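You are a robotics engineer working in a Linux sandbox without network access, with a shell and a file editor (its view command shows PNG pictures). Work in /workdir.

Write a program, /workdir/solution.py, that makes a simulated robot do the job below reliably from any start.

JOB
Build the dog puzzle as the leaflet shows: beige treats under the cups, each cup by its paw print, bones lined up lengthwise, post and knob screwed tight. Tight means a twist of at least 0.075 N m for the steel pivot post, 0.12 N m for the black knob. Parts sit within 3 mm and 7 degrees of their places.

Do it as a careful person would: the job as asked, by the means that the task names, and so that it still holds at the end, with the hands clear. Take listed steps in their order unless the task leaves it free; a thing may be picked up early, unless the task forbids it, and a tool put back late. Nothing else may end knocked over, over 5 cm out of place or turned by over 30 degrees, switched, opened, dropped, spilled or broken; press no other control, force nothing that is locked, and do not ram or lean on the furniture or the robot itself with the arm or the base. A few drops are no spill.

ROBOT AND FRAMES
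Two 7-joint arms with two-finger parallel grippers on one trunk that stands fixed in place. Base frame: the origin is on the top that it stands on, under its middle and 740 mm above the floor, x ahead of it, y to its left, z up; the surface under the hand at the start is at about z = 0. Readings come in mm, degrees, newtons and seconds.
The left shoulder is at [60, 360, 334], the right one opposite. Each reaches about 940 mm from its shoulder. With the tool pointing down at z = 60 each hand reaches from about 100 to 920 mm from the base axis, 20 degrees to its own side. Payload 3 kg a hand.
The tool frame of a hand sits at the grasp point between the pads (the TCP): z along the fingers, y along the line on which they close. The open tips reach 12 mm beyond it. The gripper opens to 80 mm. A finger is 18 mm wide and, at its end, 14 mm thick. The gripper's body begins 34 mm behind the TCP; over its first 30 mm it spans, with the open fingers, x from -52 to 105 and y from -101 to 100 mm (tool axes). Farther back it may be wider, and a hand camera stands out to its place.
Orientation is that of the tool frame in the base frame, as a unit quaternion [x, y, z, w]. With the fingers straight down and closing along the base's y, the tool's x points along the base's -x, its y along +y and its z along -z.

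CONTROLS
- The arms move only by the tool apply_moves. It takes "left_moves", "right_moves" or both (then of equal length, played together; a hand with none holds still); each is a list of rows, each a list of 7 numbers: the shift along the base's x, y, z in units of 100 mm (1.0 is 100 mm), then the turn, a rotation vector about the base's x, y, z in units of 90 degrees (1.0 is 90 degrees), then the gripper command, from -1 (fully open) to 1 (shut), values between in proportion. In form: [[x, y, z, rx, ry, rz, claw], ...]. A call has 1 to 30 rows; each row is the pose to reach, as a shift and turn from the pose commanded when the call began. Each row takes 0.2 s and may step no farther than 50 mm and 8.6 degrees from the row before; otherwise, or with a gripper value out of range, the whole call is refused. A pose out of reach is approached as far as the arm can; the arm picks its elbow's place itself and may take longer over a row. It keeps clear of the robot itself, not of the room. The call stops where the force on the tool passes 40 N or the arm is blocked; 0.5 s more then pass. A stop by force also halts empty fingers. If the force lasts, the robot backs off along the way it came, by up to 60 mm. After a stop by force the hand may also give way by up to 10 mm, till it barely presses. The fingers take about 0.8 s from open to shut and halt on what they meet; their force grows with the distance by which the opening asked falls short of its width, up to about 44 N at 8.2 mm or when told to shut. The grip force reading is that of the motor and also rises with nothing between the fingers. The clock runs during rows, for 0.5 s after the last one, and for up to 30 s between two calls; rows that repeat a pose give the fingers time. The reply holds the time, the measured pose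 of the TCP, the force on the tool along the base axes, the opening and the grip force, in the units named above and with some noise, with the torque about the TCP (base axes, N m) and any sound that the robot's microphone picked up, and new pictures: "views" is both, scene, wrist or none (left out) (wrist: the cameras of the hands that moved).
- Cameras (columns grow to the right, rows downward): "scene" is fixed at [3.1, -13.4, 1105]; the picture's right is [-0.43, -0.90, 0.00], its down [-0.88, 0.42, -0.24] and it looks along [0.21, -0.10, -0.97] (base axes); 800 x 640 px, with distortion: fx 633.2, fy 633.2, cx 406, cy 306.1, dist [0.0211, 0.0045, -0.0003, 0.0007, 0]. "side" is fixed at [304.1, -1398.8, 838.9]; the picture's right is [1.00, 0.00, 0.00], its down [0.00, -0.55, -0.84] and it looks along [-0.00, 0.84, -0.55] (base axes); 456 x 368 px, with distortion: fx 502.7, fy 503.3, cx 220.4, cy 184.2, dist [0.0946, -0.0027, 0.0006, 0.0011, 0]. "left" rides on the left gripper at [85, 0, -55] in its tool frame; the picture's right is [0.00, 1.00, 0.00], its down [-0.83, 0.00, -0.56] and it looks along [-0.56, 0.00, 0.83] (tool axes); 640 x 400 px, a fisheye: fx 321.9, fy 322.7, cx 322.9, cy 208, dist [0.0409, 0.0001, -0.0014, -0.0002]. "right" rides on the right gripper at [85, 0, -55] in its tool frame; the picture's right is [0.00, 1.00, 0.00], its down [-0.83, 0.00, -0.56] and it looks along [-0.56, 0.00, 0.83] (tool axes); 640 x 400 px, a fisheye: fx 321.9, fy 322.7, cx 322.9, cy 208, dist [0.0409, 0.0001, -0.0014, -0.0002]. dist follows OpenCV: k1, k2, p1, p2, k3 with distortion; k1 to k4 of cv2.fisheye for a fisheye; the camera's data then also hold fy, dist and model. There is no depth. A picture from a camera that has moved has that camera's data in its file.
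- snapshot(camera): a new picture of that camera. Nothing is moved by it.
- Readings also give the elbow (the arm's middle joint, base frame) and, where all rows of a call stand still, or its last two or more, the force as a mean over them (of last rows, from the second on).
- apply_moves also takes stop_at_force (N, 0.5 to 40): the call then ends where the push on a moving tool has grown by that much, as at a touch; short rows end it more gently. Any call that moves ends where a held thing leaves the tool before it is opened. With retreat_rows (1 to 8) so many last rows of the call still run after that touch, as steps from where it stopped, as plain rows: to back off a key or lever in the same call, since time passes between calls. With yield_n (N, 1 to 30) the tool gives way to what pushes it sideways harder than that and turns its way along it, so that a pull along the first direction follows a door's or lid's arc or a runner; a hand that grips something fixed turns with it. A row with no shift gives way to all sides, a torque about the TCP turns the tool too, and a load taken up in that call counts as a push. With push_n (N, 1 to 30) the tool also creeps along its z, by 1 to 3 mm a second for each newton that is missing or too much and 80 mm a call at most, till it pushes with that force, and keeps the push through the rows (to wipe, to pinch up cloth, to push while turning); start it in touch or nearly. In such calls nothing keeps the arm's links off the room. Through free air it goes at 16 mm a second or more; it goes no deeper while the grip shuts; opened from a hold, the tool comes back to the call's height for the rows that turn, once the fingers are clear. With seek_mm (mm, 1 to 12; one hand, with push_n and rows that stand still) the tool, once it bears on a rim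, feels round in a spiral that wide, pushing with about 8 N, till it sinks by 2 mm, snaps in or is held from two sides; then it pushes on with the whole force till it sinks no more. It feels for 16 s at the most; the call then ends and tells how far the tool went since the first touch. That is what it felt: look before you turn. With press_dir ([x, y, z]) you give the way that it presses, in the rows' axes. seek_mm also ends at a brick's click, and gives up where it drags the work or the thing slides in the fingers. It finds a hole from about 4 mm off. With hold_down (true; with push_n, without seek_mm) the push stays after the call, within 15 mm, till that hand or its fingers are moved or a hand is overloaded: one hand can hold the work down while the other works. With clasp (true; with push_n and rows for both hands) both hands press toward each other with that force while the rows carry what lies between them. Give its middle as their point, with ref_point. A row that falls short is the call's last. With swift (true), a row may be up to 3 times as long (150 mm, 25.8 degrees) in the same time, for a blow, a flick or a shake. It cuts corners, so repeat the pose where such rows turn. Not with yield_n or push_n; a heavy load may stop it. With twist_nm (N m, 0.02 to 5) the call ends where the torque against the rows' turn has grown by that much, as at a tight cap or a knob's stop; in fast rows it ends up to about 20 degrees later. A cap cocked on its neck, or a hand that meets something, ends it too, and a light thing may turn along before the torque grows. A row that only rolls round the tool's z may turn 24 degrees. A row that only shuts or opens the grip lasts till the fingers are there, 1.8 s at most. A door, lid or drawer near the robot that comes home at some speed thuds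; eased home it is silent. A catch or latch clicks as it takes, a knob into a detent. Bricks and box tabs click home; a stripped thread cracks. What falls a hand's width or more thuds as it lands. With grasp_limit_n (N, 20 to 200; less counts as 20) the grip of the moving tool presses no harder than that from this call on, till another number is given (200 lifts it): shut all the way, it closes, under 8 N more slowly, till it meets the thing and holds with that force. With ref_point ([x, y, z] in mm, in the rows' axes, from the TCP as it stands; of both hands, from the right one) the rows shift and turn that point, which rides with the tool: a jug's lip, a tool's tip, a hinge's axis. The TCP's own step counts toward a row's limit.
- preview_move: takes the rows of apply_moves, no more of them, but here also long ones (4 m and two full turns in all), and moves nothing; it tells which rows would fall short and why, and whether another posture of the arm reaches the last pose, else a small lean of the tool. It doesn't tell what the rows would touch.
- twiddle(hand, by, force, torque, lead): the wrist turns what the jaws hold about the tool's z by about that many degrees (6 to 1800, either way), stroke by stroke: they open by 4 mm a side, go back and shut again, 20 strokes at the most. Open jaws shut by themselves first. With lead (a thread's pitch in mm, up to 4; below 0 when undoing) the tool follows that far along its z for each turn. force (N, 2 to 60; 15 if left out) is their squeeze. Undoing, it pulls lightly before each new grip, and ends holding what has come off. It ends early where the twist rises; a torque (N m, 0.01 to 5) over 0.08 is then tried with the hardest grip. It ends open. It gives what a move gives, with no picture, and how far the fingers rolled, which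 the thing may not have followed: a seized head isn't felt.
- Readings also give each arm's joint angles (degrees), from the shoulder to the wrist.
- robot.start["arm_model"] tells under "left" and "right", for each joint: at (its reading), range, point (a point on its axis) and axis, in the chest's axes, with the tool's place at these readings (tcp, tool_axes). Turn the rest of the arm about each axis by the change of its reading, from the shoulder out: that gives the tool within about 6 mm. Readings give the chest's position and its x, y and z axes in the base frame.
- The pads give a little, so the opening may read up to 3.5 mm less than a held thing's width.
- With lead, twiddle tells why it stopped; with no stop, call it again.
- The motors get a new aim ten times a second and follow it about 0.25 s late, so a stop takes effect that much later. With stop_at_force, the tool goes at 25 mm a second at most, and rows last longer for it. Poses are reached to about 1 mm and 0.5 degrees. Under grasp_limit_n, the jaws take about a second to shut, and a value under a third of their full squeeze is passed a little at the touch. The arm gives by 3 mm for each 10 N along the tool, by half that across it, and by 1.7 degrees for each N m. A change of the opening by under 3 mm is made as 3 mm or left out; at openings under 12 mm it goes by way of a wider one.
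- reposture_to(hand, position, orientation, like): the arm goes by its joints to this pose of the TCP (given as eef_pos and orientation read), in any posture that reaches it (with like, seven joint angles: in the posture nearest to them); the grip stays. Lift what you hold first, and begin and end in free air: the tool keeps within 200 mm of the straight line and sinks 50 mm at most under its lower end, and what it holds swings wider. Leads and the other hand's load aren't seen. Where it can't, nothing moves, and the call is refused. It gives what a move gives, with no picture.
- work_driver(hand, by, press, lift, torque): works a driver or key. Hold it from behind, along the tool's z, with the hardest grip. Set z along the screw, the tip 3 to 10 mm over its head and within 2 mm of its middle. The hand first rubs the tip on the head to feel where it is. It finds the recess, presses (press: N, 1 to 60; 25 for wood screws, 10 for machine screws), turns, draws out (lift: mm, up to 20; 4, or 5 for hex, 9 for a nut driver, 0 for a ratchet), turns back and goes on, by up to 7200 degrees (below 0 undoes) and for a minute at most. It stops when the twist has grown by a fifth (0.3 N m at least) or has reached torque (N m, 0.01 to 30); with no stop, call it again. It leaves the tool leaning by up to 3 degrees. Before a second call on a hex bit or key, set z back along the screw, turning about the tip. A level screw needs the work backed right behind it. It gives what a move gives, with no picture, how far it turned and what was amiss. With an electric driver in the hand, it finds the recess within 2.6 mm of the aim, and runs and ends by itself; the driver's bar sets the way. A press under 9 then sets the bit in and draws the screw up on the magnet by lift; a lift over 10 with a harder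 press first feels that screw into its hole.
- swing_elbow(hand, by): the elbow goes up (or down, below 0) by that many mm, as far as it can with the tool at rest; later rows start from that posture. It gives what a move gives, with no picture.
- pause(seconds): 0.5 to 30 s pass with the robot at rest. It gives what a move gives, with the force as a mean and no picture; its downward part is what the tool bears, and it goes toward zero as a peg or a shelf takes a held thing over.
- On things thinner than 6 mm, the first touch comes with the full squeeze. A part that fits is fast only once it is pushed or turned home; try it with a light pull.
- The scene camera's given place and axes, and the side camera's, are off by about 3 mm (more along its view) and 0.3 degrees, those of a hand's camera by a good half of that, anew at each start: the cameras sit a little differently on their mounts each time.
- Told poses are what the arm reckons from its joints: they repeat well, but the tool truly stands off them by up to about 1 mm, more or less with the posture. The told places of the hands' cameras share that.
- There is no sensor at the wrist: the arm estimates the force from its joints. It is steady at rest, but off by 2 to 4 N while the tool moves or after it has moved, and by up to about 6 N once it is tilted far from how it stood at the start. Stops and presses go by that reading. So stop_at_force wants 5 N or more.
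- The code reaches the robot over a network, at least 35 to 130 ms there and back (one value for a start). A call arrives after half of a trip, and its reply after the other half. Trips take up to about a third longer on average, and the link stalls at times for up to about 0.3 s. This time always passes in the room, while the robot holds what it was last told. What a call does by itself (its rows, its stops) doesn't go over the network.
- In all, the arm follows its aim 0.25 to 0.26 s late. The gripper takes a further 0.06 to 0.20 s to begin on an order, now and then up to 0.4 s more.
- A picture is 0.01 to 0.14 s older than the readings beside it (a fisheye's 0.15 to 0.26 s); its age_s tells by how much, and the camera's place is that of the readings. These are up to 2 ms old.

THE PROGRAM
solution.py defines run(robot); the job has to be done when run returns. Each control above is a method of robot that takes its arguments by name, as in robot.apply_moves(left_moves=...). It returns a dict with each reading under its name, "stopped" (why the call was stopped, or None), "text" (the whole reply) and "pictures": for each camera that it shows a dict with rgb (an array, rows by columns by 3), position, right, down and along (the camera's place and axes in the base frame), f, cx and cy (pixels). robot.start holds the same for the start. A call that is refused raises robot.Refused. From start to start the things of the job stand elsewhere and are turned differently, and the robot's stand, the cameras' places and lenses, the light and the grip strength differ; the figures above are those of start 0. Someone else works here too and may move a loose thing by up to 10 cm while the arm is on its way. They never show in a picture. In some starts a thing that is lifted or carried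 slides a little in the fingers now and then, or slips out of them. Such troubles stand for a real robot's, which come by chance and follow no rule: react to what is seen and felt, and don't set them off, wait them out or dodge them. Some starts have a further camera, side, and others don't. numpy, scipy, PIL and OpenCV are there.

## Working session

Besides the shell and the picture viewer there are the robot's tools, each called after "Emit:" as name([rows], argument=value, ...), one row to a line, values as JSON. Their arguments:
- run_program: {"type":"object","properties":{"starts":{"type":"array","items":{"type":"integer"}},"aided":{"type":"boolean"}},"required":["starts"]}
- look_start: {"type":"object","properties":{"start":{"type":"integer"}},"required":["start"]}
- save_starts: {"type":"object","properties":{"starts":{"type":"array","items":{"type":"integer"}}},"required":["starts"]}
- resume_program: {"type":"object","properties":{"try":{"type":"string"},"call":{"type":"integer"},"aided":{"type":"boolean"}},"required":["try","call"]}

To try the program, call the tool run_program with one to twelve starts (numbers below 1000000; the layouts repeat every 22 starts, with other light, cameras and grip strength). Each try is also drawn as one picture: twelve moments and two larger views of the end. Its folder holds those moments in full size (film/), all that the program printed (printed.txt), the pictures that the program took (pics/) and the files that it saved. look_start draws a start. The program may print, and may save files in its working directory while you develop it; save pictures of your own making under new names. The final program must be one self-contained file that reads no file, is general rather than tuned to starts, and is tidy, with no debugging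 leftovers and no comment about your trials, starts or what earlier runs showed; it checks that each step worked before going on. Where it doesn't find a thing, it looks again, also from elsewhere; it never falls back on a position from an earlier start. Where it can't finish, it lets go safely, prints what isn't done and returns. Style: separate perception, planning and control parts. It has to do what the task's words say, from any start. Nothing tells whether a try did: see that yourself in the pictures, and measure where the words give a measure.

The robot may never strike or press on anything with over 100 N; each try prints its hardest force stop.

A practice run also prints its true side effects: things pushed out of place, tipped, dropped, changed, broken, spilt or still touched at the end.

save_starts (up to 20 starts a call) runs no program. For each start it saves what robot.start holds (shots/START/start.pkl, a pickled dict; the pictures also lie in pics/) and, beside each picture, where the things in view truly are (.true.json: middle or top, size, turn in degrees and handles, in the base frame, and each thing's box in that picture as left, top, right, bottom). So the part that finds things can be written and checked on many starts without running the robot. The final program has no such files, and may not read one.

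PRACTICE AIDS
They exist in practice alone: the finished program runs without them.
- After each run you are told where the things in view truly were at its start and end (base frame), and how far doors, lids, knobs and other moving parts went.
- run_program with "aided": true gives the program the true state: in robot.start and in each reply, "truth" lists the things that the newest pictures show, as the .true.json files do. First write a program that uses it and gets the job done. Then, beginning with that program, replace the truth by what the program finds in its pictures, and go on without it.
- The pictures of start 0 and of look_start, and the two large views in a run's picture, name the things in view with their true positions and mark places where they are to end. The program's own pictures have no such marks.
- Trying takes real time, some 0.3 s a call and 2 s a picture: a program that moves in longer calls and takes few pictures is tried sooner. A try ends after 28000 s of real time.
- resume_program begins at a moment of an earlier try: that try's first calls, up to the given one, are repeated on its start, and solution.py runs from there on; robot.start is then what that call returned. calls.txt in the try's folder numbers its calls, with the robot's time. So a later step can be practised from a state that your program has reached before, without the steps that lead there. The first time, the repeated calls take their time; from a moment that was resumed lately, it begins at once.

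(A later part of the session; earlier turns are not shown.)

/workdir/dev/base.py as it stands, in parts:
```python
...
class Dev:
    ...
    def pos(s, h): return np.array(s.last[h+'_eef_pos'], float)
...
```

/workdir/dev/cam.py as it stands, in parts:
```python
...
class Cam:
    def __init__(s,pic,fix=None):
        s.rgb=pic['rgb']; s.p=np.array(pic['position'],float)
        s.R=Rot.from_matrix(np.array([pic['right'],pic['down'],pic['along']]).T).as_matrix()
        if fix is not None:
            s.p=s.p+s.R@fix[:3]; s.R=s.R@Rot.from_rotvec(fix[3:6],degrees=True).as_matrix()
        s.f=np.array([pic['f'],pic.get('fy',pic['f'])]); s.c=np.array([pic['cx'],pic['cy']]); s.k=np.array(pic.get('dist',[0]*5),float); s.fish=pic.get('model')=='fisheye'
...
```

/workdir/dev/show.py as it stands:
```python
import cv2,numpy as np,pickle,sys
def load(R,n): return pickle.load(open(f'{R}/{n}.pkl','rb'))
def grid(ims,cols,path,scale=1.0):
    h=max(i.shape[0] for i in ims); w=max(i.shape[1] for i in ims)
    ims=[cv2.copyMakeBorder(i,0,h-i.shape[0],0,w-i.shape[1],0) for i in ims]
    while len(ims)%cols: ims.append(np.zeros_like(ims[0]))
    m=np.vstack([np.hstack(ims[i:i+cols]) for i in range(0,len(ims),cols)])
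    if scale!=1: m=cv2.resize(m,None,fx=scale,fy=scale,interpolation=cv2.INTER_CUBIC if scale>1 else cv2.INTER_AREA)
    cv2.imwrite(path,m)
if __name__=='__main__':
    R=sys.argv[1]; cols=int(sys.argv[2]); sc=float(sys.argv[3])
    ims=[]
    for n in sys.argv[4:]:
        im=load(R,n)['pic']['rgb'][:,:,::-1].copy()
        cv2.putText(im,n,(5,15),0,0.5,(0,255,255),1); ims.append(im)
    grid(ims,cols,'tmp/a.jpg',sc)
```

View /workdir/tmp/a.jpg

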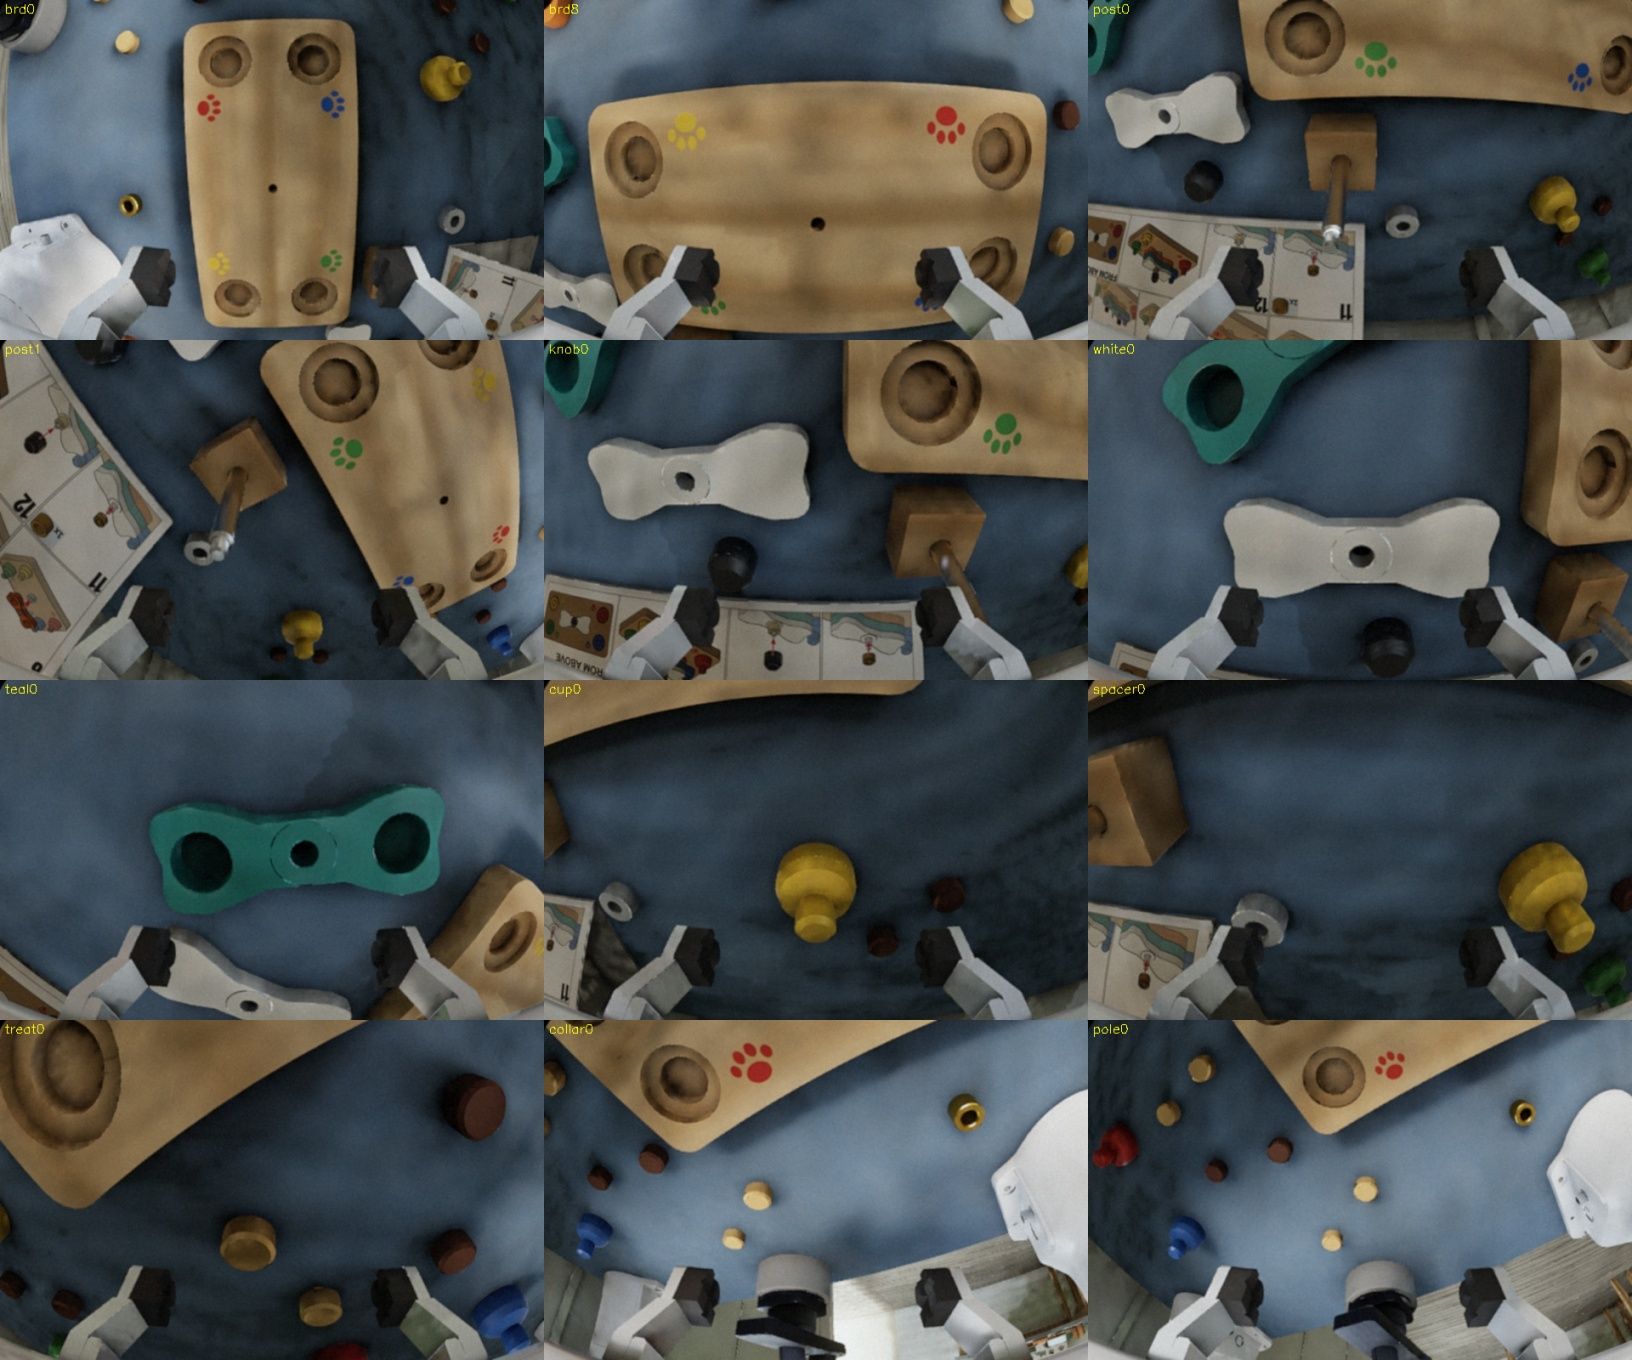

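```bash
mkdir -p /workdir/src && cd /workdir && cat > src/a_parts.py <<'E'
"""Build the dog puzzle of the leaflet with a two-armed robot.

The file has five parts: geometry and the catalogue of parts, perception,
planning, control, and the job itself.  Lengths are in mm, angles in degrees,
and a pose is a 4 x 4 matrix in the robot's base frame.
"""
from dataclasses import dataclass, field

import cv2
import numpy as np
from scipy.spatial.transform import Rotation

# =============================================================================
# Geometry and the catalogue of parts
# =============================================================================

UP = np.array([0.0, 0.0, 1.0])


def frame(place=(0, 0, 0), turn=(0, 0, 0)):
    """The pose with this origin and this rotation vector."""
    pose = np.eye(4)
    pose[:3, :3] = Rotation.from_rotvec(np.asarray(turn, float), degrees=True).as_matrix()
    pose[:3, 3] = place
    return pose


def upright(place, yaw=0.0):
    return frame(place, (0, 0, yaw))


def shifted(pose, by):
    """The pose moved along the base's axes."""
    return frame(by) @ pose


def carry(pose, points):
    """Points given in the axes of a pose, in the axes that the pose is given in."""
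    return np.asarray(points, float) @ pose[:3, :3].T + pose[:3, 3]


def inverse(pose):
    return np.linalg.inv(pose)


def origin(pose):
    return pose[..., :3, 3]


def yaw_of(pose):
    return np.degrees(np.arctan2(pose[1, 0], pose[0, 0]))


def tilt_of(pose):
    return np.degrees(np.arccos(np.clip(pose[2, 2], -1, 1)))


def wrapped(angle, period=360.0):
    return (angle + period / 2) % period - period / 2


def length(vectors):
    return np.linalg.norm(vectors, axis=-1)


def unit(vectors):
    return vectors / (length(vectors)[..., None] + 1e-12)


def apart(pose, other):
    """The level distance between two poses."""
    return length(origin(pose)[..., :2] - origin(other)[..., :2])


def lattice(*axes):
    """All combinations of the values on these axes, one to a row."""
    return np.stack(np.meshgrid(*axes, indexing="ij"), -1).reshape(-1, len(axes)).astype(float)


def oval(middle, half_x, half_y, count):
    angle = np.linspace(0, 2 * np.pi, count, endpoint=False)
    return np.add(middle, np.stack([half_x * np.cos(angle), half_y * np.sin(angle)], 1))


def circle(radius, count=32, middle=(0, 0)):
    return oval(middle, radius, radius, count)


def mirrored(quarter, spacing):
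    """The closed outline of which this is the quarter from +x round to +y, evenly sampled."""
    half = np.vstack([quarter, np.multiply(quarter, (-1, 1))[::-1]])
    loop = np.vstack([half, -half, half[:1]])
    run = np.r_[0, np.cumsum(length(np.diff(loop, axis=0)))]
    at = np.linspace(0, run[-1], int(run[-1] / spacing), endpoint=False)
    return np.stack([np.interp(at, run, loop[:, 0]), np.interp(at, run, loop[:, 1])], 1)


def lifted(loop, z):
    return np.c_[loop, np.full(len(loop), float(z))]


def traced(loop, z):
    """The points of a level loop, with its direction at each of them."""
    return np.c_[lifted(loop, z), lifted(unit(np.roll(loop, -1, 0) - np.roll(loop, 1, 0)), 0)]


class Shape:
    """A solid that stands on its origin.  It knows its outline from above and its visible edges."""

    def __init__(self, outline, height, holes, period):
        self.outline, self.height, self.period = outline, height, period
        self.radius = length(outline).max()
        step = max(3.0, self.radius / 9)
        axis = np.arange(-np.ceil(self.radius / step), np.ceil(self.radius / step) + 1) * step
        cells = lattice(axis, axis)
        depth = self.depth(cells)
        for middle, radius in holes:
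            depth = np.minimum(depth, length(cells - middle) - radius)
        outward = traced(outline, 0)[:, [4, 3]] * (1, -1)
        self.face = cells[depth > 1]
        self.halo = np.vstack([outline + gap * outward for gap in (4, 7)])[::1 + len(outline) // 50]

    def depth(self, points):
        """How far inside the outline these points lie; below 0 outside."""
        loop = self.outline.astype(np.float32)
        return np.array([cv2.pointPolygonTest(loop, (float(x), float(y)), True) for x, y in points[:, :2]])


class Turned(Shape):
    """A solid of revolution: (radius, z) from its foot up, and the bore in its top."""

    def __init__(self, profile, bore=0.0):
        self.profile = np.array(profile, float)
        radii, heights = self.profile.T
        super().__init__(circle(radii.max()), heights[-1], [((0, 0), bore)] if bore else [], 0)
        self.level = heights[radii == radii.max()].mean()
        self.rims = np.vstack([traced(circle(r, 40), z) for r, z in self.profile]
                              + ([traced(circle(bore, 24), self.height)] if bore else []))
        levels = np.union1d(heights, np.arange(0, self.height, 8.0))
        self.skin = np.vstack([lifted(circle(self.radius_at(z), 16), z) for z in levels])

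    def radius_at(self, z):
        return np.interp(z, self.profile[:, 1], self.profile[:, 0], left=0, right=0)

    def edges(self, eye):
        """Points and directions of the rims and flanks that show from this place."""
        lines = [self.rims]
        bearing, distance = np.arctan2(eye[1], eye[0]), length(eye[:2]) + 1e-6
        for (r0, z0), (r1, z1) in zip(self.profile[:-1], self.profile[1:]):
            graze = (r0 + (r1 - r0) / (z1 - z0) * (eye[2] - z0)) / distance
            if abs(graze) < 1:
                count = max(2, int((z1 - z0) / 3))
                share = (np.arange(count)[:, None] + 0.5) / count
                for angle in (bearing - np.arccos(graze), bearing + np.arccos(graze)):
                    low, high = (np.array([r * np.cos(angle), r * np.sin(angle), z]) for r, z in ((r0, z0), (r1, z1)))
                    lines.append(np.c_[low + share * (high - low), np.tile(unit(high - low), (count, 1))])
        lines = np.vstack(lines)
        sight = lines[:, None, :3] + unit(eye - lines[:, :3])[:, None] * np.arange(0.5, 50, 0.8)[:, None]
        return lines[~(length(sight[..., :2]) < self.radius_at(sight[..., 2]) - 0.15).any(1)]


class Slab(Shape):
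    """A flat part: a quarter of its outline, its thickness, and the holes and prints on its top."""

    def __init__(self, quarter, height, holes=(), prints=(), period=180):
        super().__init__(mirrored(quarter, max(3.0, np.max(quarter) / 24)), height, holes, period)
        self.level = height
        self.foot = traced(self.outline, 0)
        loops = [self.outline, *(circle(radius, 32, middle) for middle, radius in holes), *prints]
        self.top = np.vstack([traced(loop, height) for loop in loops])
        self.skin = np.vstack([lifted(self.outline, z) for z in (0, height / 2, height)] + [lifted(self.face, height)])

    def edges(self, eye):
        outward = self.foot[:, [4, 3]] * (1, -1)
        facing = (unit(eye - self.foot[:, :3])[:, :2] * outward).sum(1) > 0.2
        return np.vstack([self.top, self.foot[facing][::3]])


@dataclass(frozen=True)
class Tint:
    """The ranges of a surface's hue, saturation and brightness; the last is counted from the table's."""
    hue: tuple
    saturation: tuple
    light: tuple = (-3, 3)


@dataclass(frozen=True, eq=False)
class Kind:
    """A sort of part: its looks, how many there are, and how it is held."""
    name: str
    shape: Shape
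    tint: Tint
    count: int = 1
    grip_width: float = 0.0     # between the pads
    tip_height: float = 0.0     # of the finger tips over the part's foot
    grip_force: float = 200.0


BOARD_TOP = 30.0
WELLS = lattice((-122, 122), (-42, 42))
PAWS = lattice((-78, 78), (-58, 58))
PAW_PAD = np.array([0, -5.2])
PAW_TOES = ((-10.2, 2.2), (-3.8, 7.5), (3.8, 7.5), (10.2, 2.2))
PAW_PRINTS = ([oval(paw + PAW_PAD, 6.9, 5.7, 16) for paw in PAWS]
              + [oval(paw + toe, 2.6, 3.6, 8) for paw in PAWS for toe in PAW_TOES])
POCKETS = np.array([(-51.0, 0.0), (51.0, 0.0)])

BOARD_QUARTER = [(162, 0), *(circle(14, 24, (148, 68))[:7]), (0, 82)]
BOARD_HOLES = [((0, 0), 4.0), *((well, 25.5) for well in WELLS)]
BONE_QUARTER = [(72.5, 0), (75, 12), (75.5, 19), (74, 23), (70, 26), (62, 28.5), (52, 29), (20, 17), (0, 17)]
BONE_BORE = ((0, 0), 6.5)

BARE_BOARD = Slab(BOARD_QUARTER, BOARD_TOP, BOARD_HOLES)
PRINTED_BOARD = Slab(BOARD_QUARTER, BOARD_TOP, BOARD_HOLES, PAW_PRINTS)
TREAT = Turned([(12.5, 0), (12.5, 12), (10.6, 14.8)])
CUP = Turned([(25, 0), (25, 15.8), (22, 24.2), (11, 31.7), (11, 48), (8, 51.3)])
TREAT_BONE = Slab(BONE_QUARTER, 20, [BONE_BORE, *((pocket, 16.0) for pocket in POCKETS)])

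WOOD = Tint((48, 78), (0.17, 0.75), (-0.7, 1.5))
BOARD = Kind("board", BARE_BOARD, WOOD)
BLOCK = Kind("post's block", Slab([(25, 0), (25, 25), (0, 25)], 30, period=90), WOOD)
POST = Kind("post", Turned([(4, 0), (4, 11.8), (6, 12), (6, 101.8), (4, 102), (4, 113.4)]), WOOD, 1, 12, 72)
BEIGE = Kind("beige treat", TREAT, Tint((55, 78), (0.25, 0.75), (-0.3, 1.5)), 4, 25, 6, 20)
BROWN = Kind("brown treat", TREAT, Tint((25, 52), (0.22, 0.8), (-1.6, -0.2)), 4, 25, 6, 20)
CUPS = (Kind("red cup", CUP, Tint((20, 42), (0.75, 2.5)), 1, 22, 32),
        Kind("yellow cup", CUP, Tint((72, 92), (0.7, 2.5)), 1, 22, 32),
        Kind("green cup", CUP, Tint((120, 160), (0.3, 1.5)), 1, 22, 32),
        Kind("blue cup", CUP, Tint((235, 265), (0.55, 2.0)), 1, 22, 32))
SPACER = Kind("spacer", Turned([(16, 0), (16, 14)], 6.3), Tint((0, 360), (0, 0.11), (0.0, 1.5)), 1, 32, 4)
COLLAR = Kind("collar", Turned([(12, 0), (12, 14)], 6.3), Tint((66, 100), (0.3, 2.0), (-1.6, 1.2)), 1, 24, 4)
KNOB = Kind("knob", Turned([(16.6, 0), (16.6, 21.3), (11.7, 29)]), Tint((0, 360), (0, 0.2), (-2.5, -0.45)), 1, 33, 3)
ORANGE = Kind("orange bone", TREAT_BONE, Tint((45, 62), (0.48, 1.3), (-0.4, 1.5)), 1, 34, 6)
TEAL = Kind("teal bone", TREAT_BONE, Tint((185, 218), (0.25, 1.3), (-0.7, 1.5)), 1, 34, 6)
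WHITE = Kind("white bone", Slab(BONE_QUARTER, 14, [BONE_BORE]), Tint((0, 360), (0, 0.15), (0.35, 2.0)), 1, 34, 3)
LOOSE_KINDS = (ORANGE, TEAL, WHITE, BLOCK, *CUPS, BEIGE, BROWN, SPACER, COLLAR, KNOB)


@dataclass(eq=False)
class Part:
    """One part, where it was last seen."""
    kind: Kind
    pose: np.ndarray
    score: float = 0.0
    fitted: bool = False

    @property
    def skin(self):
        return carry(self.pose, self.kind.shape.skin)


E
cat > src/b_see.py <<'E'
# =============================================================================
# Perception
# =============================================================================

TABLE_CHROMA = np.array([-0.13, -0.22])     # of the blue table in white light
TABLE_AREA = np.array([(-40.0, -800.0), (740.0, 800.0)])
OPPONENT = np.array([[1 / 3, 1 / 3, 1 / 3], [0.707, -0.707, 0], [0.408, 0.408, -0.816]], np.float32).T
NO_MOUNT_ERROR = np.zeros(6)


def sample(image, pixels):
    """The image's values at these (column, row) places; 0 outside it."""
    flat = np.asarray(pixels, np.float32).reshape(-1, 2)
    rows = -(-len(flat) // 1024)
    grid = np.resize(flat, (max(rows, 1), 1024, 2))
    values = cv2.remap(image, grid, None, cv2.INTER_LINEAR)
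    return values.reshape(-1, *image.shape[2:])[:len(flat)].reshape(*np.shape(pixels)[:-1], *image.shape[2:])


def within(values, limits, softness):
    """1 inside the limits, falling softly to 0 outside them."""
    return np.clip(np.minimum(values - limits[0], limits[1] - values) / softness + 0.5, 0, 1)


class View:
    """One picture: its lens, its colours, and which of its pixels are free of the robot."""

    def __init__(self, picture, mount=NO_MOUNT_ERROR, cast=None):
        self.told = np.eye(4)
        self.told[:3, :3] = Rotation.from_matrix(
            np.array([picture["right"], picture["down"], picture["along"]]).T).as_matrix()
        self.told[:3, 3] = picture["position"]
        self.remount(mount)
        self.focal = np.array([picture["f"], picture.get("fy", picture["f"])])
        self.middle = np.array([picture["cx"], picture["cy"]])
        self.bend = np.asarray(picture.get("dist", np.zeros(5)), float)
        self.fisheye = picture.get("model") == "fisheye"
        rgb = np.asarray(picture["rgb"], np.float32)
        self.sharp = cv2.GaussianBlur(rgb, (0, 0), 0.7) @ OPPONENT
        self.logs = np.log(cv2.GaussianBlur(rgb, (0, 0), 1.0) + 6) @ OPPONENT
        self.grain = np.median(self.contrast(self.sharp[::4, 2:], self.sharp[::4, :-2]))
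        self.free = np.zeros(rgb.shape[:2], np.uint8)
        self.free[3:-3, 3:-3] = 1
        self.cast = cast
        self._colours = None

    def remount(self, mount):
        """Correct the camera's told place by a shift and a turn in its own axes."""
        self.mount = np.array(mount, float)
        self.pose = self.told @ frame(mount[:3], mount[3:])
        self.eye = origin(self.pose)

    def project(self, points):
        local = (points - self.eye) @ self.pose[:3, :3]
        radial = length(local[..., :2]) + 1e-9
        if self.fisheye:
            angle = np.arctan2(radial, local[..., 2])
            spread = angle * np.polyval([*self.bend[::-1], 1], angle ** 2)
        else:
            slope = radial / np.maximum(local[..., 2], 1)
            spread = slope * np.polyval([self.bend[1], self.bend[0], 1], np.minimum(slope ** 2, 2))
        return local[..., :2] * (spread / radial)[..., None] * self.focal + self.middle

    def scale(self, points):
        """Pixels to a millimetre at these points."""
        return self.focal[0] / length(points - self.eye)

    def cover(self, points):
        """Rule out the pixels within the outline of these points."""
        ahead = points[(points - self.eye) @ self.pose[:3, 2] > 1]
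        if len(ahead) > 2:
            cv2.fillConvexPoly(self.free, cv2.convexHull(np.rint(self.project(ahead)).astype(np.int32)), 0)

    def cover_balls(self, middles, radii):
        for middle, radius in zip(middles, radii):
            if (middle - self.eye) @ self.pose[:3, 2] > radius:
                pixel = np.rint(self.project(middle)).astype(int)
                cv2.circle(self.free, tuple(pixel.tolist()), int(1.1 * radius * self.scale(middle)) + 2, 0, -1)

    def shows(self, points):
        return sample(self.free.astype(np.float32), self.project(points)) > 0.99

    @staticmethod
    def contrast(one, other):
        return length((one - other) * (1, 1.3, 1.3)) / ((one[..., 0] + other[..., 0]) / 2 + 20)

    def find_cast(self):
        """The camera's colour cast, told from the table, which fills most of a view from high up."""
        spots = lifted(lattice(np.arange(150, 500, 8), np.arange(-400, 400, 8)), 0)
        chroma = sample(self.logs, self.project(spots[self.shows(spots)]))[:, 1:]
        bluish = chroma[chroma[:, 1] < np.percentile(chroma[:, 1], 60)]
        return np.median(bluish, 0) - TABLE_CHROMA

    @property
    def colours(self):
        """Hue, saturation and brightness over that of the table near by, and how like the table each pixel is."""
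        if self._colours is None:
            if self.cast is None:
                self.cast = self.find_cast()
            chroma = (self.logs[..., 1:] - self.cast).astype(np.float32)
            table = within(length(chroma - TABLE_CHROMA), (-1, 0.14), 0.06).astype(np.float32) * self.free
            small = cv2.resize(np.dstack([table * self.logs[..., 0], table]), None, fx=0.25, fy=0.25,
                               interpolation=cv2.INTER_AREA)
            sums = (cv2.GaussianBlur(small, (0, 0), 6) + 0.02 * cv2.GaussianBlur(small, (0, 0), 25)
                    + 1e-4 * small.mean((0, 1)) + 1e-8 * np.float32([self.logs[..., 0].mean() - 0.3, 1]))
            ground = cv2.resize(sums[..., 0] / sums[..., 1], table.shape[::-1])
            hue = np.degrees(np.arctan2(chroma[..., 1], chroma[..., 0])) % 360
            self._colours = hue, length(chroma), self.logs[..., 0] - ground, table
        return self._colours

    def likeness(self, tint):
        """For each pixel, how well it agrees with a tint, from 0 to 1."""
        hue, saturation, light, _ = self.colours
        like = within(saturation, (tint.saturation[0] or -1, tint.saturation[1]), 0.08) * within(light, tint.light, 0.25)
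        return like * within(hue, tint.hue, 8) if tint.hue != (0, 360) else like

    def plan(self, image, area, z, cell):
        """The image laid out on a level plane (x down the rows), and where that plane is in sight."""
        xs, ys = (np.arange(low, high, cell) for low, high in area.T)
        pixels = self.project(lifted(lattice(xs, ys), z)).reshape(len(xs), len(ys), 2)
        seen = sample(self.free.astype(np.float32), pixels) > 0.99
        return sample(image.astype(np.float32), pixels) * seen, seen

    def find_edges(self, lines, reach):
        """Look across each line element for the nearest strong edge: its pixel, normal, offset and strength."""
        pixels = self.project(lines[:, :3])
        normals = unit(self.project(lines[:, :3] + 0.1 * lines[:, 3:]) - pixels)[:, ::-1] * (1, -1)
        span = np.ceil(np.clip(reach * np.median(self.scale(lines[:, :3])), 2, 24))
        steps = np.arange(-span - 1.5, span + 1.6, 0.5)
        strip = sample(self.sharp, pixels[:, None] + steps[:, None] * normals[:, None])
        slope, steps = self.contrast(strip[:, 4:], strip[:, :-4]), steps[2:-2]
        peaks = (slope[:, 1:-1] >= slope[:, :-2]) & (slope[:, 1:-1] >= slope[:, 2:])
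        merit = slope[:, 1:-1] * peaks * np.exp(-0.5 * (steps[1:-1] / span) ** 2)
        best = merit.argmax(1) + 1
        before, peak, after = (slope[np.arange(len(lines)), best + k] for k in (-1, 0, 1))
        offsets = steps[best] + np.clip(0.25 * (before - after) / np.minimum(before - 2 * peak + after, -1e-9), -1, 1)
        return pixels + offsets[:, None] * normals, normals, offsets, merit.max(1) / max(self.grain, 0.012)

    def visible_edges(self, shape, pose):
        """The edges of a shape that this view can show, in the shape's own axes, and their share of all."""
        lines = shape.edges(carry(inverse(pose), self.eye))
        shown = self.shows(carry(pose, lines[:, :3]))
        return lines[shown], shown.mean()


@dataclass
class Fit:
    pose: np.ndarray
    support: float      # the share of the edges in view that the picture bears out
    shown: float        # the share of the edges that is in view


def placed_lines(pose, lines):
    return np.c_[carry(pose, lines[:, :3]), lines[:, 3:] @ pose[:3, :3].T]


def align(views, shape, guess, slack, reaches=(3, 2, 1, 1), mount_slack=NO_MOUNT_ERROR):
    """Move a shape till its edges lie on those in the pictures.

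    The slack says how far off the guess may be, along and about the shape's own
    axes.  With a mount slack, the views' common mounting error is solved for too.
    """
    sigma = np.r_[slack, mount_slack].astype(float)
    loose = np.flatnonzero(sigma)
    state, mounts = np.zeros(12), [view.mount for view in views]

    def settle(values):
        if np.any(mount_slack):
            for view, mount in zip(views, mounts):
                view.remount(mount + values[6:])
        return guess @ frame(values[:3], values[3:6])

    def misses(values):
        pose = settle(values)
        return np.concatenate([((view.project(carry(pose, points)) - found) * normals).sum(1)
                               for view, points, found, normals in matches])

    for reach in reaches:
        pose, matches, trust = settle(state), [], []
        for view in views:
            lines, _ = view.visible_edges(shape, pose)
            if len(lines) > 5:
                found, normals, _, strength = view.find_edges(placed_lines(pose, lines), reach)
                matches.append((view, lines[:, :3], found, normals))
                trust.append(np.clip((strength - 1.5) / 6, 0, 1))
        if not matches:
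            return Fit(guess, 0.0, 0.0)
        for _ in range(4):
            miss = misses(state)
            slopes = np.stack([(misses(state + 0.01 * np.eye(12)[k]) - miss) / 0.01 for k in loose], 1)
            weights = np.concatenate(trust) / (1 + (miss / max(0.6, 0.3 * reach)) ** 2)
            normal = slopes.T @ (slopes * weights[:, None]) + np.diag(sigma[loose] ** -2)
            state[loose] -= np.linalg.solve(normal, slopes.T @ (weights * miss) + state[loose] / sigma[loose] ** 2)
    return check_fit(views, shape, settle(state))


def check_fit(views, shape, pose):
    """How well the pictures bear out a shape at this pose."""
    agreeing, shares = [np.zeros(0)], []
    for view in views:
        lines, share = view.visible_edges(shape, pose)
        shares.append(share)
        if len(lines) > 5:
            lines = placed_lines(pose, lines)
            _, _, offsets, strength = view.find_edges(lines, 1)
            agreeing.append((strength > 3) & (abs(offsets) < np.maximum(1.0, 0.6 * view.scale(lines[:, :3]))))
    agreeing = np.concatenate(agreeing)
    return Fit(pose, agreeing.sum() / max(len(agreeing), 12), float(np.mean(shares)))


def spot(view, kind, area=TABLE_AREA, foot=0.0, most=3):
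    """Poses in the area at which a patch of the kind's colour has the kind's outline, the best first."""
    shape = kind.shape
    cell = 1.5 if shape.radius < 40 else 3.0
    area = area + np.array([[-1], [1]]) * (shape.radius + 10)
    like, seen = view.plan(view.likeness(kind.tint), area, foot + shape.level, cell)
    stride = int(np.ceil(shape.radius / 12 / cell))
    seeds = np.argwhere(cv2.GaussianBlur(like, (0, 0), 8 / cell)[::stride, ::stride] > 0.15) * stride * cell + area[0]
    layers = np.dstack([like, seen.astype(np.float32)])

    def merits(guesses):
        turn = np.exp(1j * np.radians(guesses[:, 2:]))
        means = []
        for points in (shape.face, shape.halo):
            spots = turn * (points @ (1, 1j)) + ((guesses[:, :2] - area[0]) @ (1, 1j))[:, None]
            means.append(sample(layers, np.stack([spots.imag, spots.real], -1) / cell).mean(1).T)
        (face, face_seen), (halo, halo_seen) = means
        return face / np.maximum(face_seen, 0.75) - (halo + 0.3 * (1 - halo_seen))

    if not len(seeds):
        return []
    yaws = np.arange(0, shape.period, 10) if shape.period else [0]
    guesses = np.vstack([lifted(seeds, yaw) for yaw in yaws])
    scores = np.concatenate([merits(chunk) for chunk in np.array_split(guesses, 1 + len(guesses) // 2000)])
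    nudges = lattice((-1, 0, 1), (-1, 0, 1), (-1, 0, 1) if shape.period else (0,))
    found = []
    while len(found) < most and scores.max() > 0.2:
        best = guesses[scores.argmax()]
        for step in (3, 3, 2, 1, 1):
            trials = best + step * nudges
            best = trials[merits(trials).argmax()]
        found.append(Part(kind, upright((best[0], best[1], foot), best[2]), merits(best[None])[0]))
        scores[scores.argmax()] = 0
        scores[length(guesses[:, :2] - best[:2]) < 1.5 * shape.radius] = 0
    return found


def sight(view, kind, area=TABLE_AREA, foot=0.0):
    """Parts of a kind in this view, found by colour and measured by their edges."""
    parts = spot(view, kind, area, foot, kind.count + 1)
    slack = (5, 5, 0, 0, 0, 5 if kind.shape.period else 0)
    reaches = (12, 6, 3, 1) if kind is BOARD else (3, 2, 1)
    for part in parts:
        fit = align([view], kind.shape, part.pose, slack, reaches)
        part.pose, part.colour, part.support = fit.pose, part.score, fit.support
        part.score = part.score * fit.support
    return parts


E
cat > dev/t_see.py <<'E'
import sys,glob,time; sys.path.insert(0,'dev')
exec(open('src/a_parts.py').read()+open('src/b_see.py').read())
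from show import load,grid
np.set_printoptions(precision=2,suppress=True,linewidth=190)
NAME={'board':'puzzle board','beige treat':'beige dog treat','brown treat':'brown dog treat','orange bone':'orange treat bone','teal bone':'teal treat bone','white bone':'white cover bone',**{c+' cup':c+' hiding cup' for c in('red','green','blue','yellow')}}
def mkview(pic,cast=None):
    v=View(pic,cast=cast)
    v.free[280:,60:216]=0; v.free[280:,428:585]=0; v.free[378:]=0; v.free[360:,:60]=0; v.free[360:,585:]=0
    B=[(60,s*360,z) for s in(1,-1) for z in range(0,400,30)]+[(0,0,z) for z in range(0,600,30)]
    v.cover_balls(np.array(B,float),[80]*28+[55]*20)
    return v
if __name__=='__main__':
    from collections import defaultdict
    good=defaultdict(list); bad=defaultdict(list); miss=defaultdict(list); t0=time.time(); oth=[]
    for R in sorted(glob.glob('runs/009_start*')):
        cast={}
        for n in 'Al Ar Bl Br Cl Cr D E'.split():
            d=load(R,n); h='l' if n[-1]=='l' else 'r'
            v=mkview(d['pic'],cast.get(h)); v.colours; cast[h]=v.cast
            b=[t for t in d['truth'] if 'board' in t['name']]
            for k in (BOARD,*LOOSE_KINDS):
                ps=sight(v,k)
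                T=[t for t in d['truth'] if t['name']==NAME.get(k.name)]
                for p in ps:
                    if origin(p.pose)[0]>545 and k.name not in NAME: pass
                    e=[length(origin(p.pose)[:2]-t['centre'][:2]) for t in T]
                    rec=(round(p.score,2),round(p.colour,2),round(p.support,2),R[-2:],n,origin(p.pose)[:2].round())
                    if k.name not in NAME: oth.append((k.name,)+rec)
                    elif e and min(e)<8: good[k.name].append((p.score,p.colour,p.support,min(e)))
                    else: bad[k.name].append(rec)
                for t in T:
                    c=np.array(t['centre']); sk=carry(upright((c[0],c[1],0),t['yaw']),k.shape.skin)
                    if v.shows(sk).mean()>.9 and not any(length(origin(p.pose)[:2]-c[:2])<8 for p in ps): miss[k.name].append((R[-2:],n,c[:2]))
                if k is BOARD and ps and ps[0].score>.3: v.cover(ps[0].skin)
    print('time',time.time()-t0)
    for k,g in good.items():
        g=np.array(g); print(k,len(g),*[np.percentile(g[:,i],[0,10,50]) for i in range(3)],np.percentile(g[:,3],[50,90,100]),'\n   BAD',[f'{b[0]:.2f}/{b[1]:.2f} {b[3]}{b[4]}{b[5]}' for b in sorted(bad[k],key=lambda r:-r[0])[:4]],'\n   MISS',len(miss[k]),[f'{a}{b}{c}' for a,b,c in miss[k][:4]])
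    import pickle; pickle.dump(oth,open('tmp/oth.pkl','wb'))
E
python3 dev/t_see.py
```

```text
time 212.353759765625
board 54 [0.23 0.38 0.72] [0.65 0.72 0.84] [0.33 0.52 0.87] [2.63 4.87 7.52] 
   BAD ['0.58/0.90 24Bl[ 281. -238.]', '0.42/0.84 38Bl[ 269. -193.]', '0.38/0.83 32Bl[306.   2.]', '0.37/0.86 24Al[ 278. -231.]'] 
   MISS 9 ['24Al[ 279. -247.]', '24Bl[ 279. -247.]', '28Al[ 285. -228.]', '31Ar[284. 186.]']
white bone 51 [0.21 0.51 0.72] [0.42 0.56 0.96] [0.48 0.62 0.78] [3.04 4.79 6.62] 
   BAD ['0.52/0.55 24Al[ 425. -478.]', '0.29/0.58 34Ar[ 612. -132.]', '0.25/0.57 26Ar[ 621. -113.]', '0.25/0.57 30D[ 690. -759.]'] 
   MISS 0 []
red cup 55 [0.4  0.47 0.57] [0.69 0.7  0.83] [0.57 0.61 0.72] [2.23 4.01 6.93] 
   BAD ['0.21/0.55 31E[355. 697.]', '0.16/0.53 38E[293. 276.]', '0.13/0.54 43E[369. 245.]', '0.12/0.54 34E[352. 622.]'] 
   MISS 0 []
blue cup 41 [0.48 0.54 0.62] [0.58 0.7  0.83] [0.54 0.64 0.73] [2.61 4.19 6.6 ] 
   BAD ['0.47/0.70 26Al[136. 580.]', '0.25/0.60 31Bl[222. 556.]', '0.18/0.33 40Ar[250. 467.]', '0.13/0.52 38Ar[ 72. 193.]'] 
   MISS 1 ['26Al[132. 587.]']
beige treat 246 [0.07 0.56 0.69] [0.49 0.8  0.95] [0.12 0.62 0.74] [3.21 5.47 7.35] 
   BAD ['0.80/0.96 33Al[124. -50.]', '0.69/0.92 40Ar[195. 403.]', '0.61/0.71 30Cr[66. 81.]', '0.55/0.80 33Al[35. 69.]'] 
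   MISS 3 ['33Al[131. -45.]', '40Ar[200. 409.]', '43Br[243.  52.]']
brown treat 255 [0.07 0.51 0.64] [0.32 0.71 0.87] [0.21 0.65 0.77] [2.58 5.23 7.87] 
   BAD ['0.63/0.91 22Br[243. -23.]', '0.62/0.86 40Ar[306. 378.]', '0.58/0.89 40Ar[400. 412.]', '0.58/0.88 40Ar[238. 355.]'] 
   MISS 4 ['22Br[240. -15.]', '40Ar[242. 362.]', '40Ar[406. 420.]', '40Ar[312. 385.]']
orange bone 28 [0.2  0.36 0.52] [0.36 0.42 0.62] [0.54 0.76 0.86] [2.78 4.51 6.04] 
   BAD ['0.25/0.32 28Al[  97. -504.]', '0.21/0.40 33Al[ 180. -474.]', '0.08/0.31 31Al[ 584. -496.]', '0.07/0.23 31Br[ 593. -491.]'] 
   MISS 1 ['31Al[ 122. -106.]']
teal bone 42 [0.34 0.74 0.88] [0.46 0.89 0.96] [0.72 0.83 0.92] [2.57 4.19 5.2 ] 
   BAD ['0.21/0.67 24D[ 345. -522.]', '0.16/0.61 40D[ 345. -188.]', '0.06/0.26 43Al[ 300. -452.]', '0.05/0.35 31D[343. -85.]'] 
   MISS 0 []
yellow cup 64 [0.16 0.48 0.58] [0.6  0.69 0.76] [0.26 0.6  0.76] [2.56 5.53 7.63] 
   BAD ['0.25/0.45 31Cr[474. 366.]', '0.23/0.67 26D[427. 346.]', '0.20/0.42 28Cl[ 451. -292.]', '0.20/0.64 32Br[595. 161.]'] 
   MISS 0 []
green cup 31 [0.11 0.42 0.66] [0.6  0.67 0.95] [0.18 0.6  0.72] [2.17 3.84 5.33] 
   BAD ['0.53/0.72 40Ar[539. 455.]', '0.38/0.84 30E[595. 132.]', '0.30/0.77 31E[587. 525.]', '0.28/0.42 22Al[625.  53.]'] 
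   MISS 0 []
```

```bash
cd /workdir && cat > tmp/c3.py <<'E'
import sys; sys.path.insert(0,'dev')
from t_see import *
import pickle
from collections import defaultdict
oth=pickle.load(open('tmp/oth.pkl','rb'))
# cluster
POS={}
for k in ("post's block",'spacer','collar','knob'):
    for s in sorted({o[4] for o in oth}):
        c=[o for o in oth if o[0]==k and o[4]==s]
        cl=[]
        for o in sorted(c,key=lambda o:-o[1]):
            for g in cl:
                if length(g[0][6]-o[6])<15: g.append(o);break
            else: cl.append([o])
        cl.sort(key=lambda g:-sum(o[1] for o in g))
        POS[k,s]=np.median([o[6] for o in cl[0]],0)
        print(k,s,*[f"{g[0][6].astype(int)}{[float(o[1]) for o in g[:5]]}" for g in cl[:1]], '| 2nd', [(g[0][6].astype(int).tolist(),float(g[0][1])) for g in sorted(cl[1:],key=lambda g:-g[0][1])[:1]])
pickle.dump(POS,open('tmp/pos.pkl','wb'))
E
python3 tmp/c3.py
```

```text
post's block 22 [ 446 -328][0.68, 0.51, 0.46, 0.32, 0.26] | 2nd [([124, -463], 0.38)]
post's block 24 [ 451 -325][0.71, 0.68, 0.66, 0.52, 0.25] | 2nd [([670, -435], 0.36)]
post's block 26 [450  75][0.9, 0.72, 0.67, 0.38, 0.37] | 2nd [([445, 56], 0.5)]
post's block 28 [ 448 -322][0.7, 0.67, 0.65, 0.59, 0.47] | 2nd [([668, -459], 0.37)]
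post's block 30 [ 446 -328][0.69, 0.68, 0.67, 0.59, 0.38] | 2nd [([176, -459], 0.42)]
post's block 31 [449  78][0.91, 0.56, 0.29, 0.17] | 2nd [([442, 60], 0.46)]
post's block 32 [ 450 -125][0.66, 0.62, 0.62, 0.54, 0.44] | 2nd [([637, -331], 0.55)]
post's block 33 [ 451 -325][0.88, 0.77, 0.5, 0.49, 0.24] | 2nd [([200, -465], 0.34)]
post's block 34 [449  74][0.92, 0.71, 0.46, 0.46, 0.3] | 2nd [([444, 56], 0.48)]
post's block 38 [ 448 -326][0.7, 0.69, 0.68, 0.63, 0.4] | 2nd [([151, -437], 0.31)]
post's block 40 [447 -25][0.77, 0.63, 0.55, 0.55, 0.33] | 2nd [([582, -366], 0.37)]
post's block 43 [ 450 -326][0.77, 0.64, 0.55, 0.3, 0.27] | 2nd [([673, -446], 0.44)]
spacer 22 [ 536 -276][0.85, 0.83, 0.66, 0.5] | 2nd [([542, -326], 0.25)]
spacer 24 [ 498 -249][0.95, 0.89, 0.82, 0.53] | 2nd [([413, -412], 0.26)]
spacer 26 [450 281][0.93, 0.88, 0.86, 0.78, 0.71] | 2nd [([634, -59], 0.14)]
spacer 28 [473 137][0.94, 0.82, 0.24, 0.13] | 2nd [([686, -339], 0.29)]
spacer 30 [ 559 -126][0.86, 0.49, 0.36] | 2nd [([436, -454], 0.3)]
spacer 31 [469 185][0.89, 0.85, 0.83, 0.56, 0.55] | 2nd [([529, 67], 0.21)]
spacer 32 [155 107][0.88, 0.84, 0.58, 0.49] | 2nd [([610, -517], 0.31)]
spacer 33 [ 140 -235][0.94, 0.89, 0.68, 0.64] | 2nd [([411, -485], 0.27)]
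spacer 34 [163 167][0.96, 0.86, 0.56] | 2nd [([159, 150], 0.59)]
spacer 38 [425 -74][0.72, 0.72, 0.48, 0.38, 0.24] | 2nd [([652, -547], 0.23)]
spacer 40 [432  91][0.93, 0.92, 0.91, 0.87, 0.84] | 2nd [([635, -344], 0.27)]
spacer 43 [ 452 -112][0.87, 0.83, 0.4] | 2nd [([454, -97], 0.47)]
collar 22 [351  -2][0.69, 0.65, 0.47, 0.42] | 2nd [([157, -253], 0.65)]
collar 24 [242  88][0.6, 0.53, 0.53, 0.49] | 2nd [([246, 25], 0.69)]
collar 26 [495 208][0.92, 0.78, 0.61, 0.56, 0.29] | 2nd [([282, 479], 0.66)]
collar 28 [380  48][0.69, 0.54, 0.51, 0.46, 0.43] | 2nd [([539, -153], 0.83)]
collar 30 [402   3][0.86, 0.85, 0.54, 0.53, 0.42] | 2nd [([282, 9], 0.59)]
collar 31 [235 453][0.64, 0.55, 0.47] | 2nd [([483, -4], 0.97)]
collar 32 [451 186][0.88, 0.88, 0.72, 0.71, 0.7] | 2nd [([303, 362], 0.71)]
collar 33 [ 538 -130][0.76, 0.7, 0.68, 0.48, 0.33] | 2nd [([165, 7], 0.65)]
collar 34 [281 458][0.61, 0.6, 0.52, 0.5, 0.42] | 2nd [([584, 424], 0.91)]
collar 38 [230   4][0.63, 0.57, 0.54, 0.44, 0.42] | 2nd [([549, -284], 0.71)]
collar 40 [352 303][0.67, 0.59, 0.53, 0.5, 0.45] | 2nd [([488, 162], 0.88)]
collar 43 [372 -10][0.51, 0.5, 0.43, 0.43, 0.42] | 2nd [([514, -235], 0.8)]
knob 22 [ 485 -466][0.86, 0.43, 0.32, 0.11] | 2nd [([617, -386], 0.28)]
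knob 24 [ 511 -440][0.74, 0.63, 0.31] | 2nd [([661, -355], 0.32)]
knob 26 [452 -42][0.89, 0.7, 0.65, 0.63, 0.14] | 2nd [([236, -477], 0.22)]
knob 28 [ 516 -260][0.67, 0.33] | 2nd [([623, -327], 0.37)]
knob 30 [ 420 -224][0.82, 0.68, 0.59, 0.54, 0.46] | 2nd [([625, -345], 0.23)]
knob 31 [424  19][0.76, 0.71, 0.44, 0.23] | 2nd [([386, 76], 0.2)]
knob 32 [ 473 -189][0.83, 0.74, 0.36, 0.24, 0.13] | 2nd [([-2, -118], 0.24)]
knob 33 [ 430 -387][0.91, 0.7, 0.65, 0.6, 0.34] | 2nd [([429, -415], 0.36)]
knob 34 [422 -21][0.92, 0.84, 0.75, 0.74, 0.74] | 2nd [([681, 49], 0.28)]
knob 38 [ 455 -416][1.0, 0.67, 0.66, 0.45, 0.19] | 2nd [([682, -436], 0.3)]
knob 40 [497 -88][0.83, 0.8, 0.72, 0.51, 0.14] | 2nd [([571, 23], 0.24)]
knob 43 [ 462 -442][0.97, 0.25, 0.18, 0.14] | 2nd [([653, -356], 0.25)]
```

```bash
cd /workdir && cat > tmp/c4.py <<'E'
import sys; sys.path.insert(0,'dev')
from t_see import *
import pickle
from collections import defaultdict
POS=pickle.load(open('tmp/pos.pkl','rb'))
POS.update({('collar','22'):(157,-253),('collar','28'):(539,-153),('collar','31'):(483,-4),('collar','34'):(584,424),('collar','38'):(549,-284),('collar','40'):(488,162),('collar','43'):(514,-235),('collar','24'):(515,-112)})
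pickle.dump(POS,open('tmp/pos.pkl','wb'))
S=defaultdict(list); H=defaultdict(list); crops=[]
for R in sorted(glob.glob('runs/009_start*')):
    cast={}
    for n in 'Al Ar Bl Br Cl Cr D E'.split():
        d=load(R,n); h='l' if n[-1]=='l' else 'r'
        v=mkview(d['pic'],cast.get(h)); C=np.dstack(v.colours[:3]).astype(np.float32); cast[h]=v.cast
        g=lifted(lattice(np.arange(150,500,20),np.arange(-400,400,20)),0); g=g[v.shows(g)]
        c=sample(C,v.project(g)); S['table'].append(c[(c[:,0]>200)&(c[:,0]<300)])
        for k in (BOARD,*LOOSE_KINDS):
            T=[(t['centre'][:2],t['yaw']) for t in d['truth'] if t['name']==NAME.get(k.name)] if k.name in NAME else [(POS[k.name,R[-2:]],0)]
            for c,y in T:
                P=upright((c[0],c[1],0),y)
                if v.shows(carry(P,k.shape.skin)).mean()<.9: continue
                f=align([v],k.shape,P,(5,5,0,0,0,2),(6,3,1))
                if f.support<.55: continue
                px=sample(C,v.project(carry(f.pose,lifted(k.shape.face*(1 if k.shape.period else .92),k.shape.level))))
                S[k.name].append(px)
                if k in(COLLAR,BEIGE,BROWN,SPACER):
                    z=k.shape.height
                    mid=sample(v.logs,v.project(carry(f.pose,lifted(circle(2.5,8),z))))[:,0].mean(); ring=sample(v.logs,v.project(carry(f.pose,lifted(circle(8.7,16),z))))[:,0]
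                    H[k.name].append((ring.mean()-mid))
                if k is COLLAR:
                    u=v.project(origin(f.pose)+[0,0,7]).astype(int); r=int(22*v.scale(origin(f.pose)))
                    im=d['pic']['rgb'][max(0,u[1]-r):u[1]+r,max(0,u[0]-r):u[0]+r,::-1]; crops.append(cv2.resize(im,(90,90),interpolation=cv2.INTER_CUBIC))
for k,v in S.items():
    a=np.vstack(v); m=np.array([np.median(x,0) for x in v if len(x)])
    print(k,len(v),'px',*[np.percentile(a[:,i],[5,50,95]).round(2 if i else 0) for i in range(3)],'med',*[np.percentile(m[:,i],[0,100]).round(2 if i else 0) for i in range(3)])
for k,v in H.items(): print(k,np.percentile(v,[0,5,50,95,100]))
grid(crops,14,'tmp/a.jpg')
E
python3 tmp/c4.py
```

```text
table 96 px [235. 240. 245.] [0.17 0.25 0.32] [-0.32  0.02  0.13] med [236. 242.] [0.22 0.3 ] [-0.01  0.05]
board 32 px [63. 66. 71.] [0.19 0.33 0.47] [0.32 0.59 0.97] med [63. 71.] [0.21 0.42] [0.5 0.7]
post's block 42 px [59. 65. 68.] [0.21 0.44 0.57] [-0.2   0.22  0.58] med [63. 68.] [0.31 0.55] [-0.03  0.56]
red cup 48 px [30. 33. 36.] [0.71 1.07 1.25] [-0.89 -0.34  0.1 ] med [32. 35.] [0.89 1.2 ] [-0.63 -0.13]
blue cup 34 px [241. 243. 248.] [0.59 0.82 1.  ] [-0.77 -0.25  0.14] med [241. 247.] [0.66 0.95] [-0.55  0.04]
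beige treat 223 px [69. 71. 75.] [0.36 0.47 0.6 ] [-0.14  0.41  0.6 ] med [68. 76.] [0.3  0.64] [-0.04  0.8 ]
brown treat 220 px [39. 47. 51.] [0.35 0.5  0.58] [-1.09 -0.59 -0.38] med [42. 51.] [0.41 0.58] [-1.06 -0.35]
orange bone 29 px [57. 61. 64.] [0.48 0.65 0.88] [0.02 0.23 0.41] med [57. 64.] [0.47 0.9 ] [0.09 0.41]
teal bone 36 px [204. 208. 211.] [0.28 0.45 0.67] [-0.06  0.15  0.37] med [205. 212.] [0.27 0.66] [0.02 0.34]
white bone 31 px [ 42.  56. 255.] [0.01 0.05 0.09] [0.65 0.79 0.97] med [ 42. 257.] [0.01 0.1 ] [0.69 0.95]
yellow cup 53 px [78. 80. 83.] [0.72 1.01 1.2 ] [-0.35  0.26  0.62] med [78. 84.] [0.84 1.16] [-0.33  0.6 ]
spacer 48 px [ 42.  78. 262.] [0.01 0.04 0.1 ] [-0.62  0.44  0.7 ] med [ 43. 258.] [0.01 0.1 ] [0.11 0.71]
collar 45 px [68. 77. 82.] [0.45 0.77 1.  ] [-1.52 -0.57  0.16] med [73. 83.] [0.56 0.91] [-1.22 -0.06]
knob 41 px [ 34. 136. 294.] [0.01 0.05 0.17] [-1.24 -0.78 -0.35] med [ 46. 264.] [0.02 0.15] [-1.03 -0.38]
green cup 25 px [133. 139. 146.] [0.36 0.52 0.59] [-0.6  -0.07  0.27] med [133. 144.] [0.47 0.57] [-0.32  0.13]
beige treat [-0.16 -0.09 -0.03  0.01  0.03]
brown treat [-0.07 -0.04  0.    0.11  0.16]
spacer [0.61 1.09 1.56 2.12 2.37]
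collar [0.4  0.93 1.51 2.21 2.33]
```

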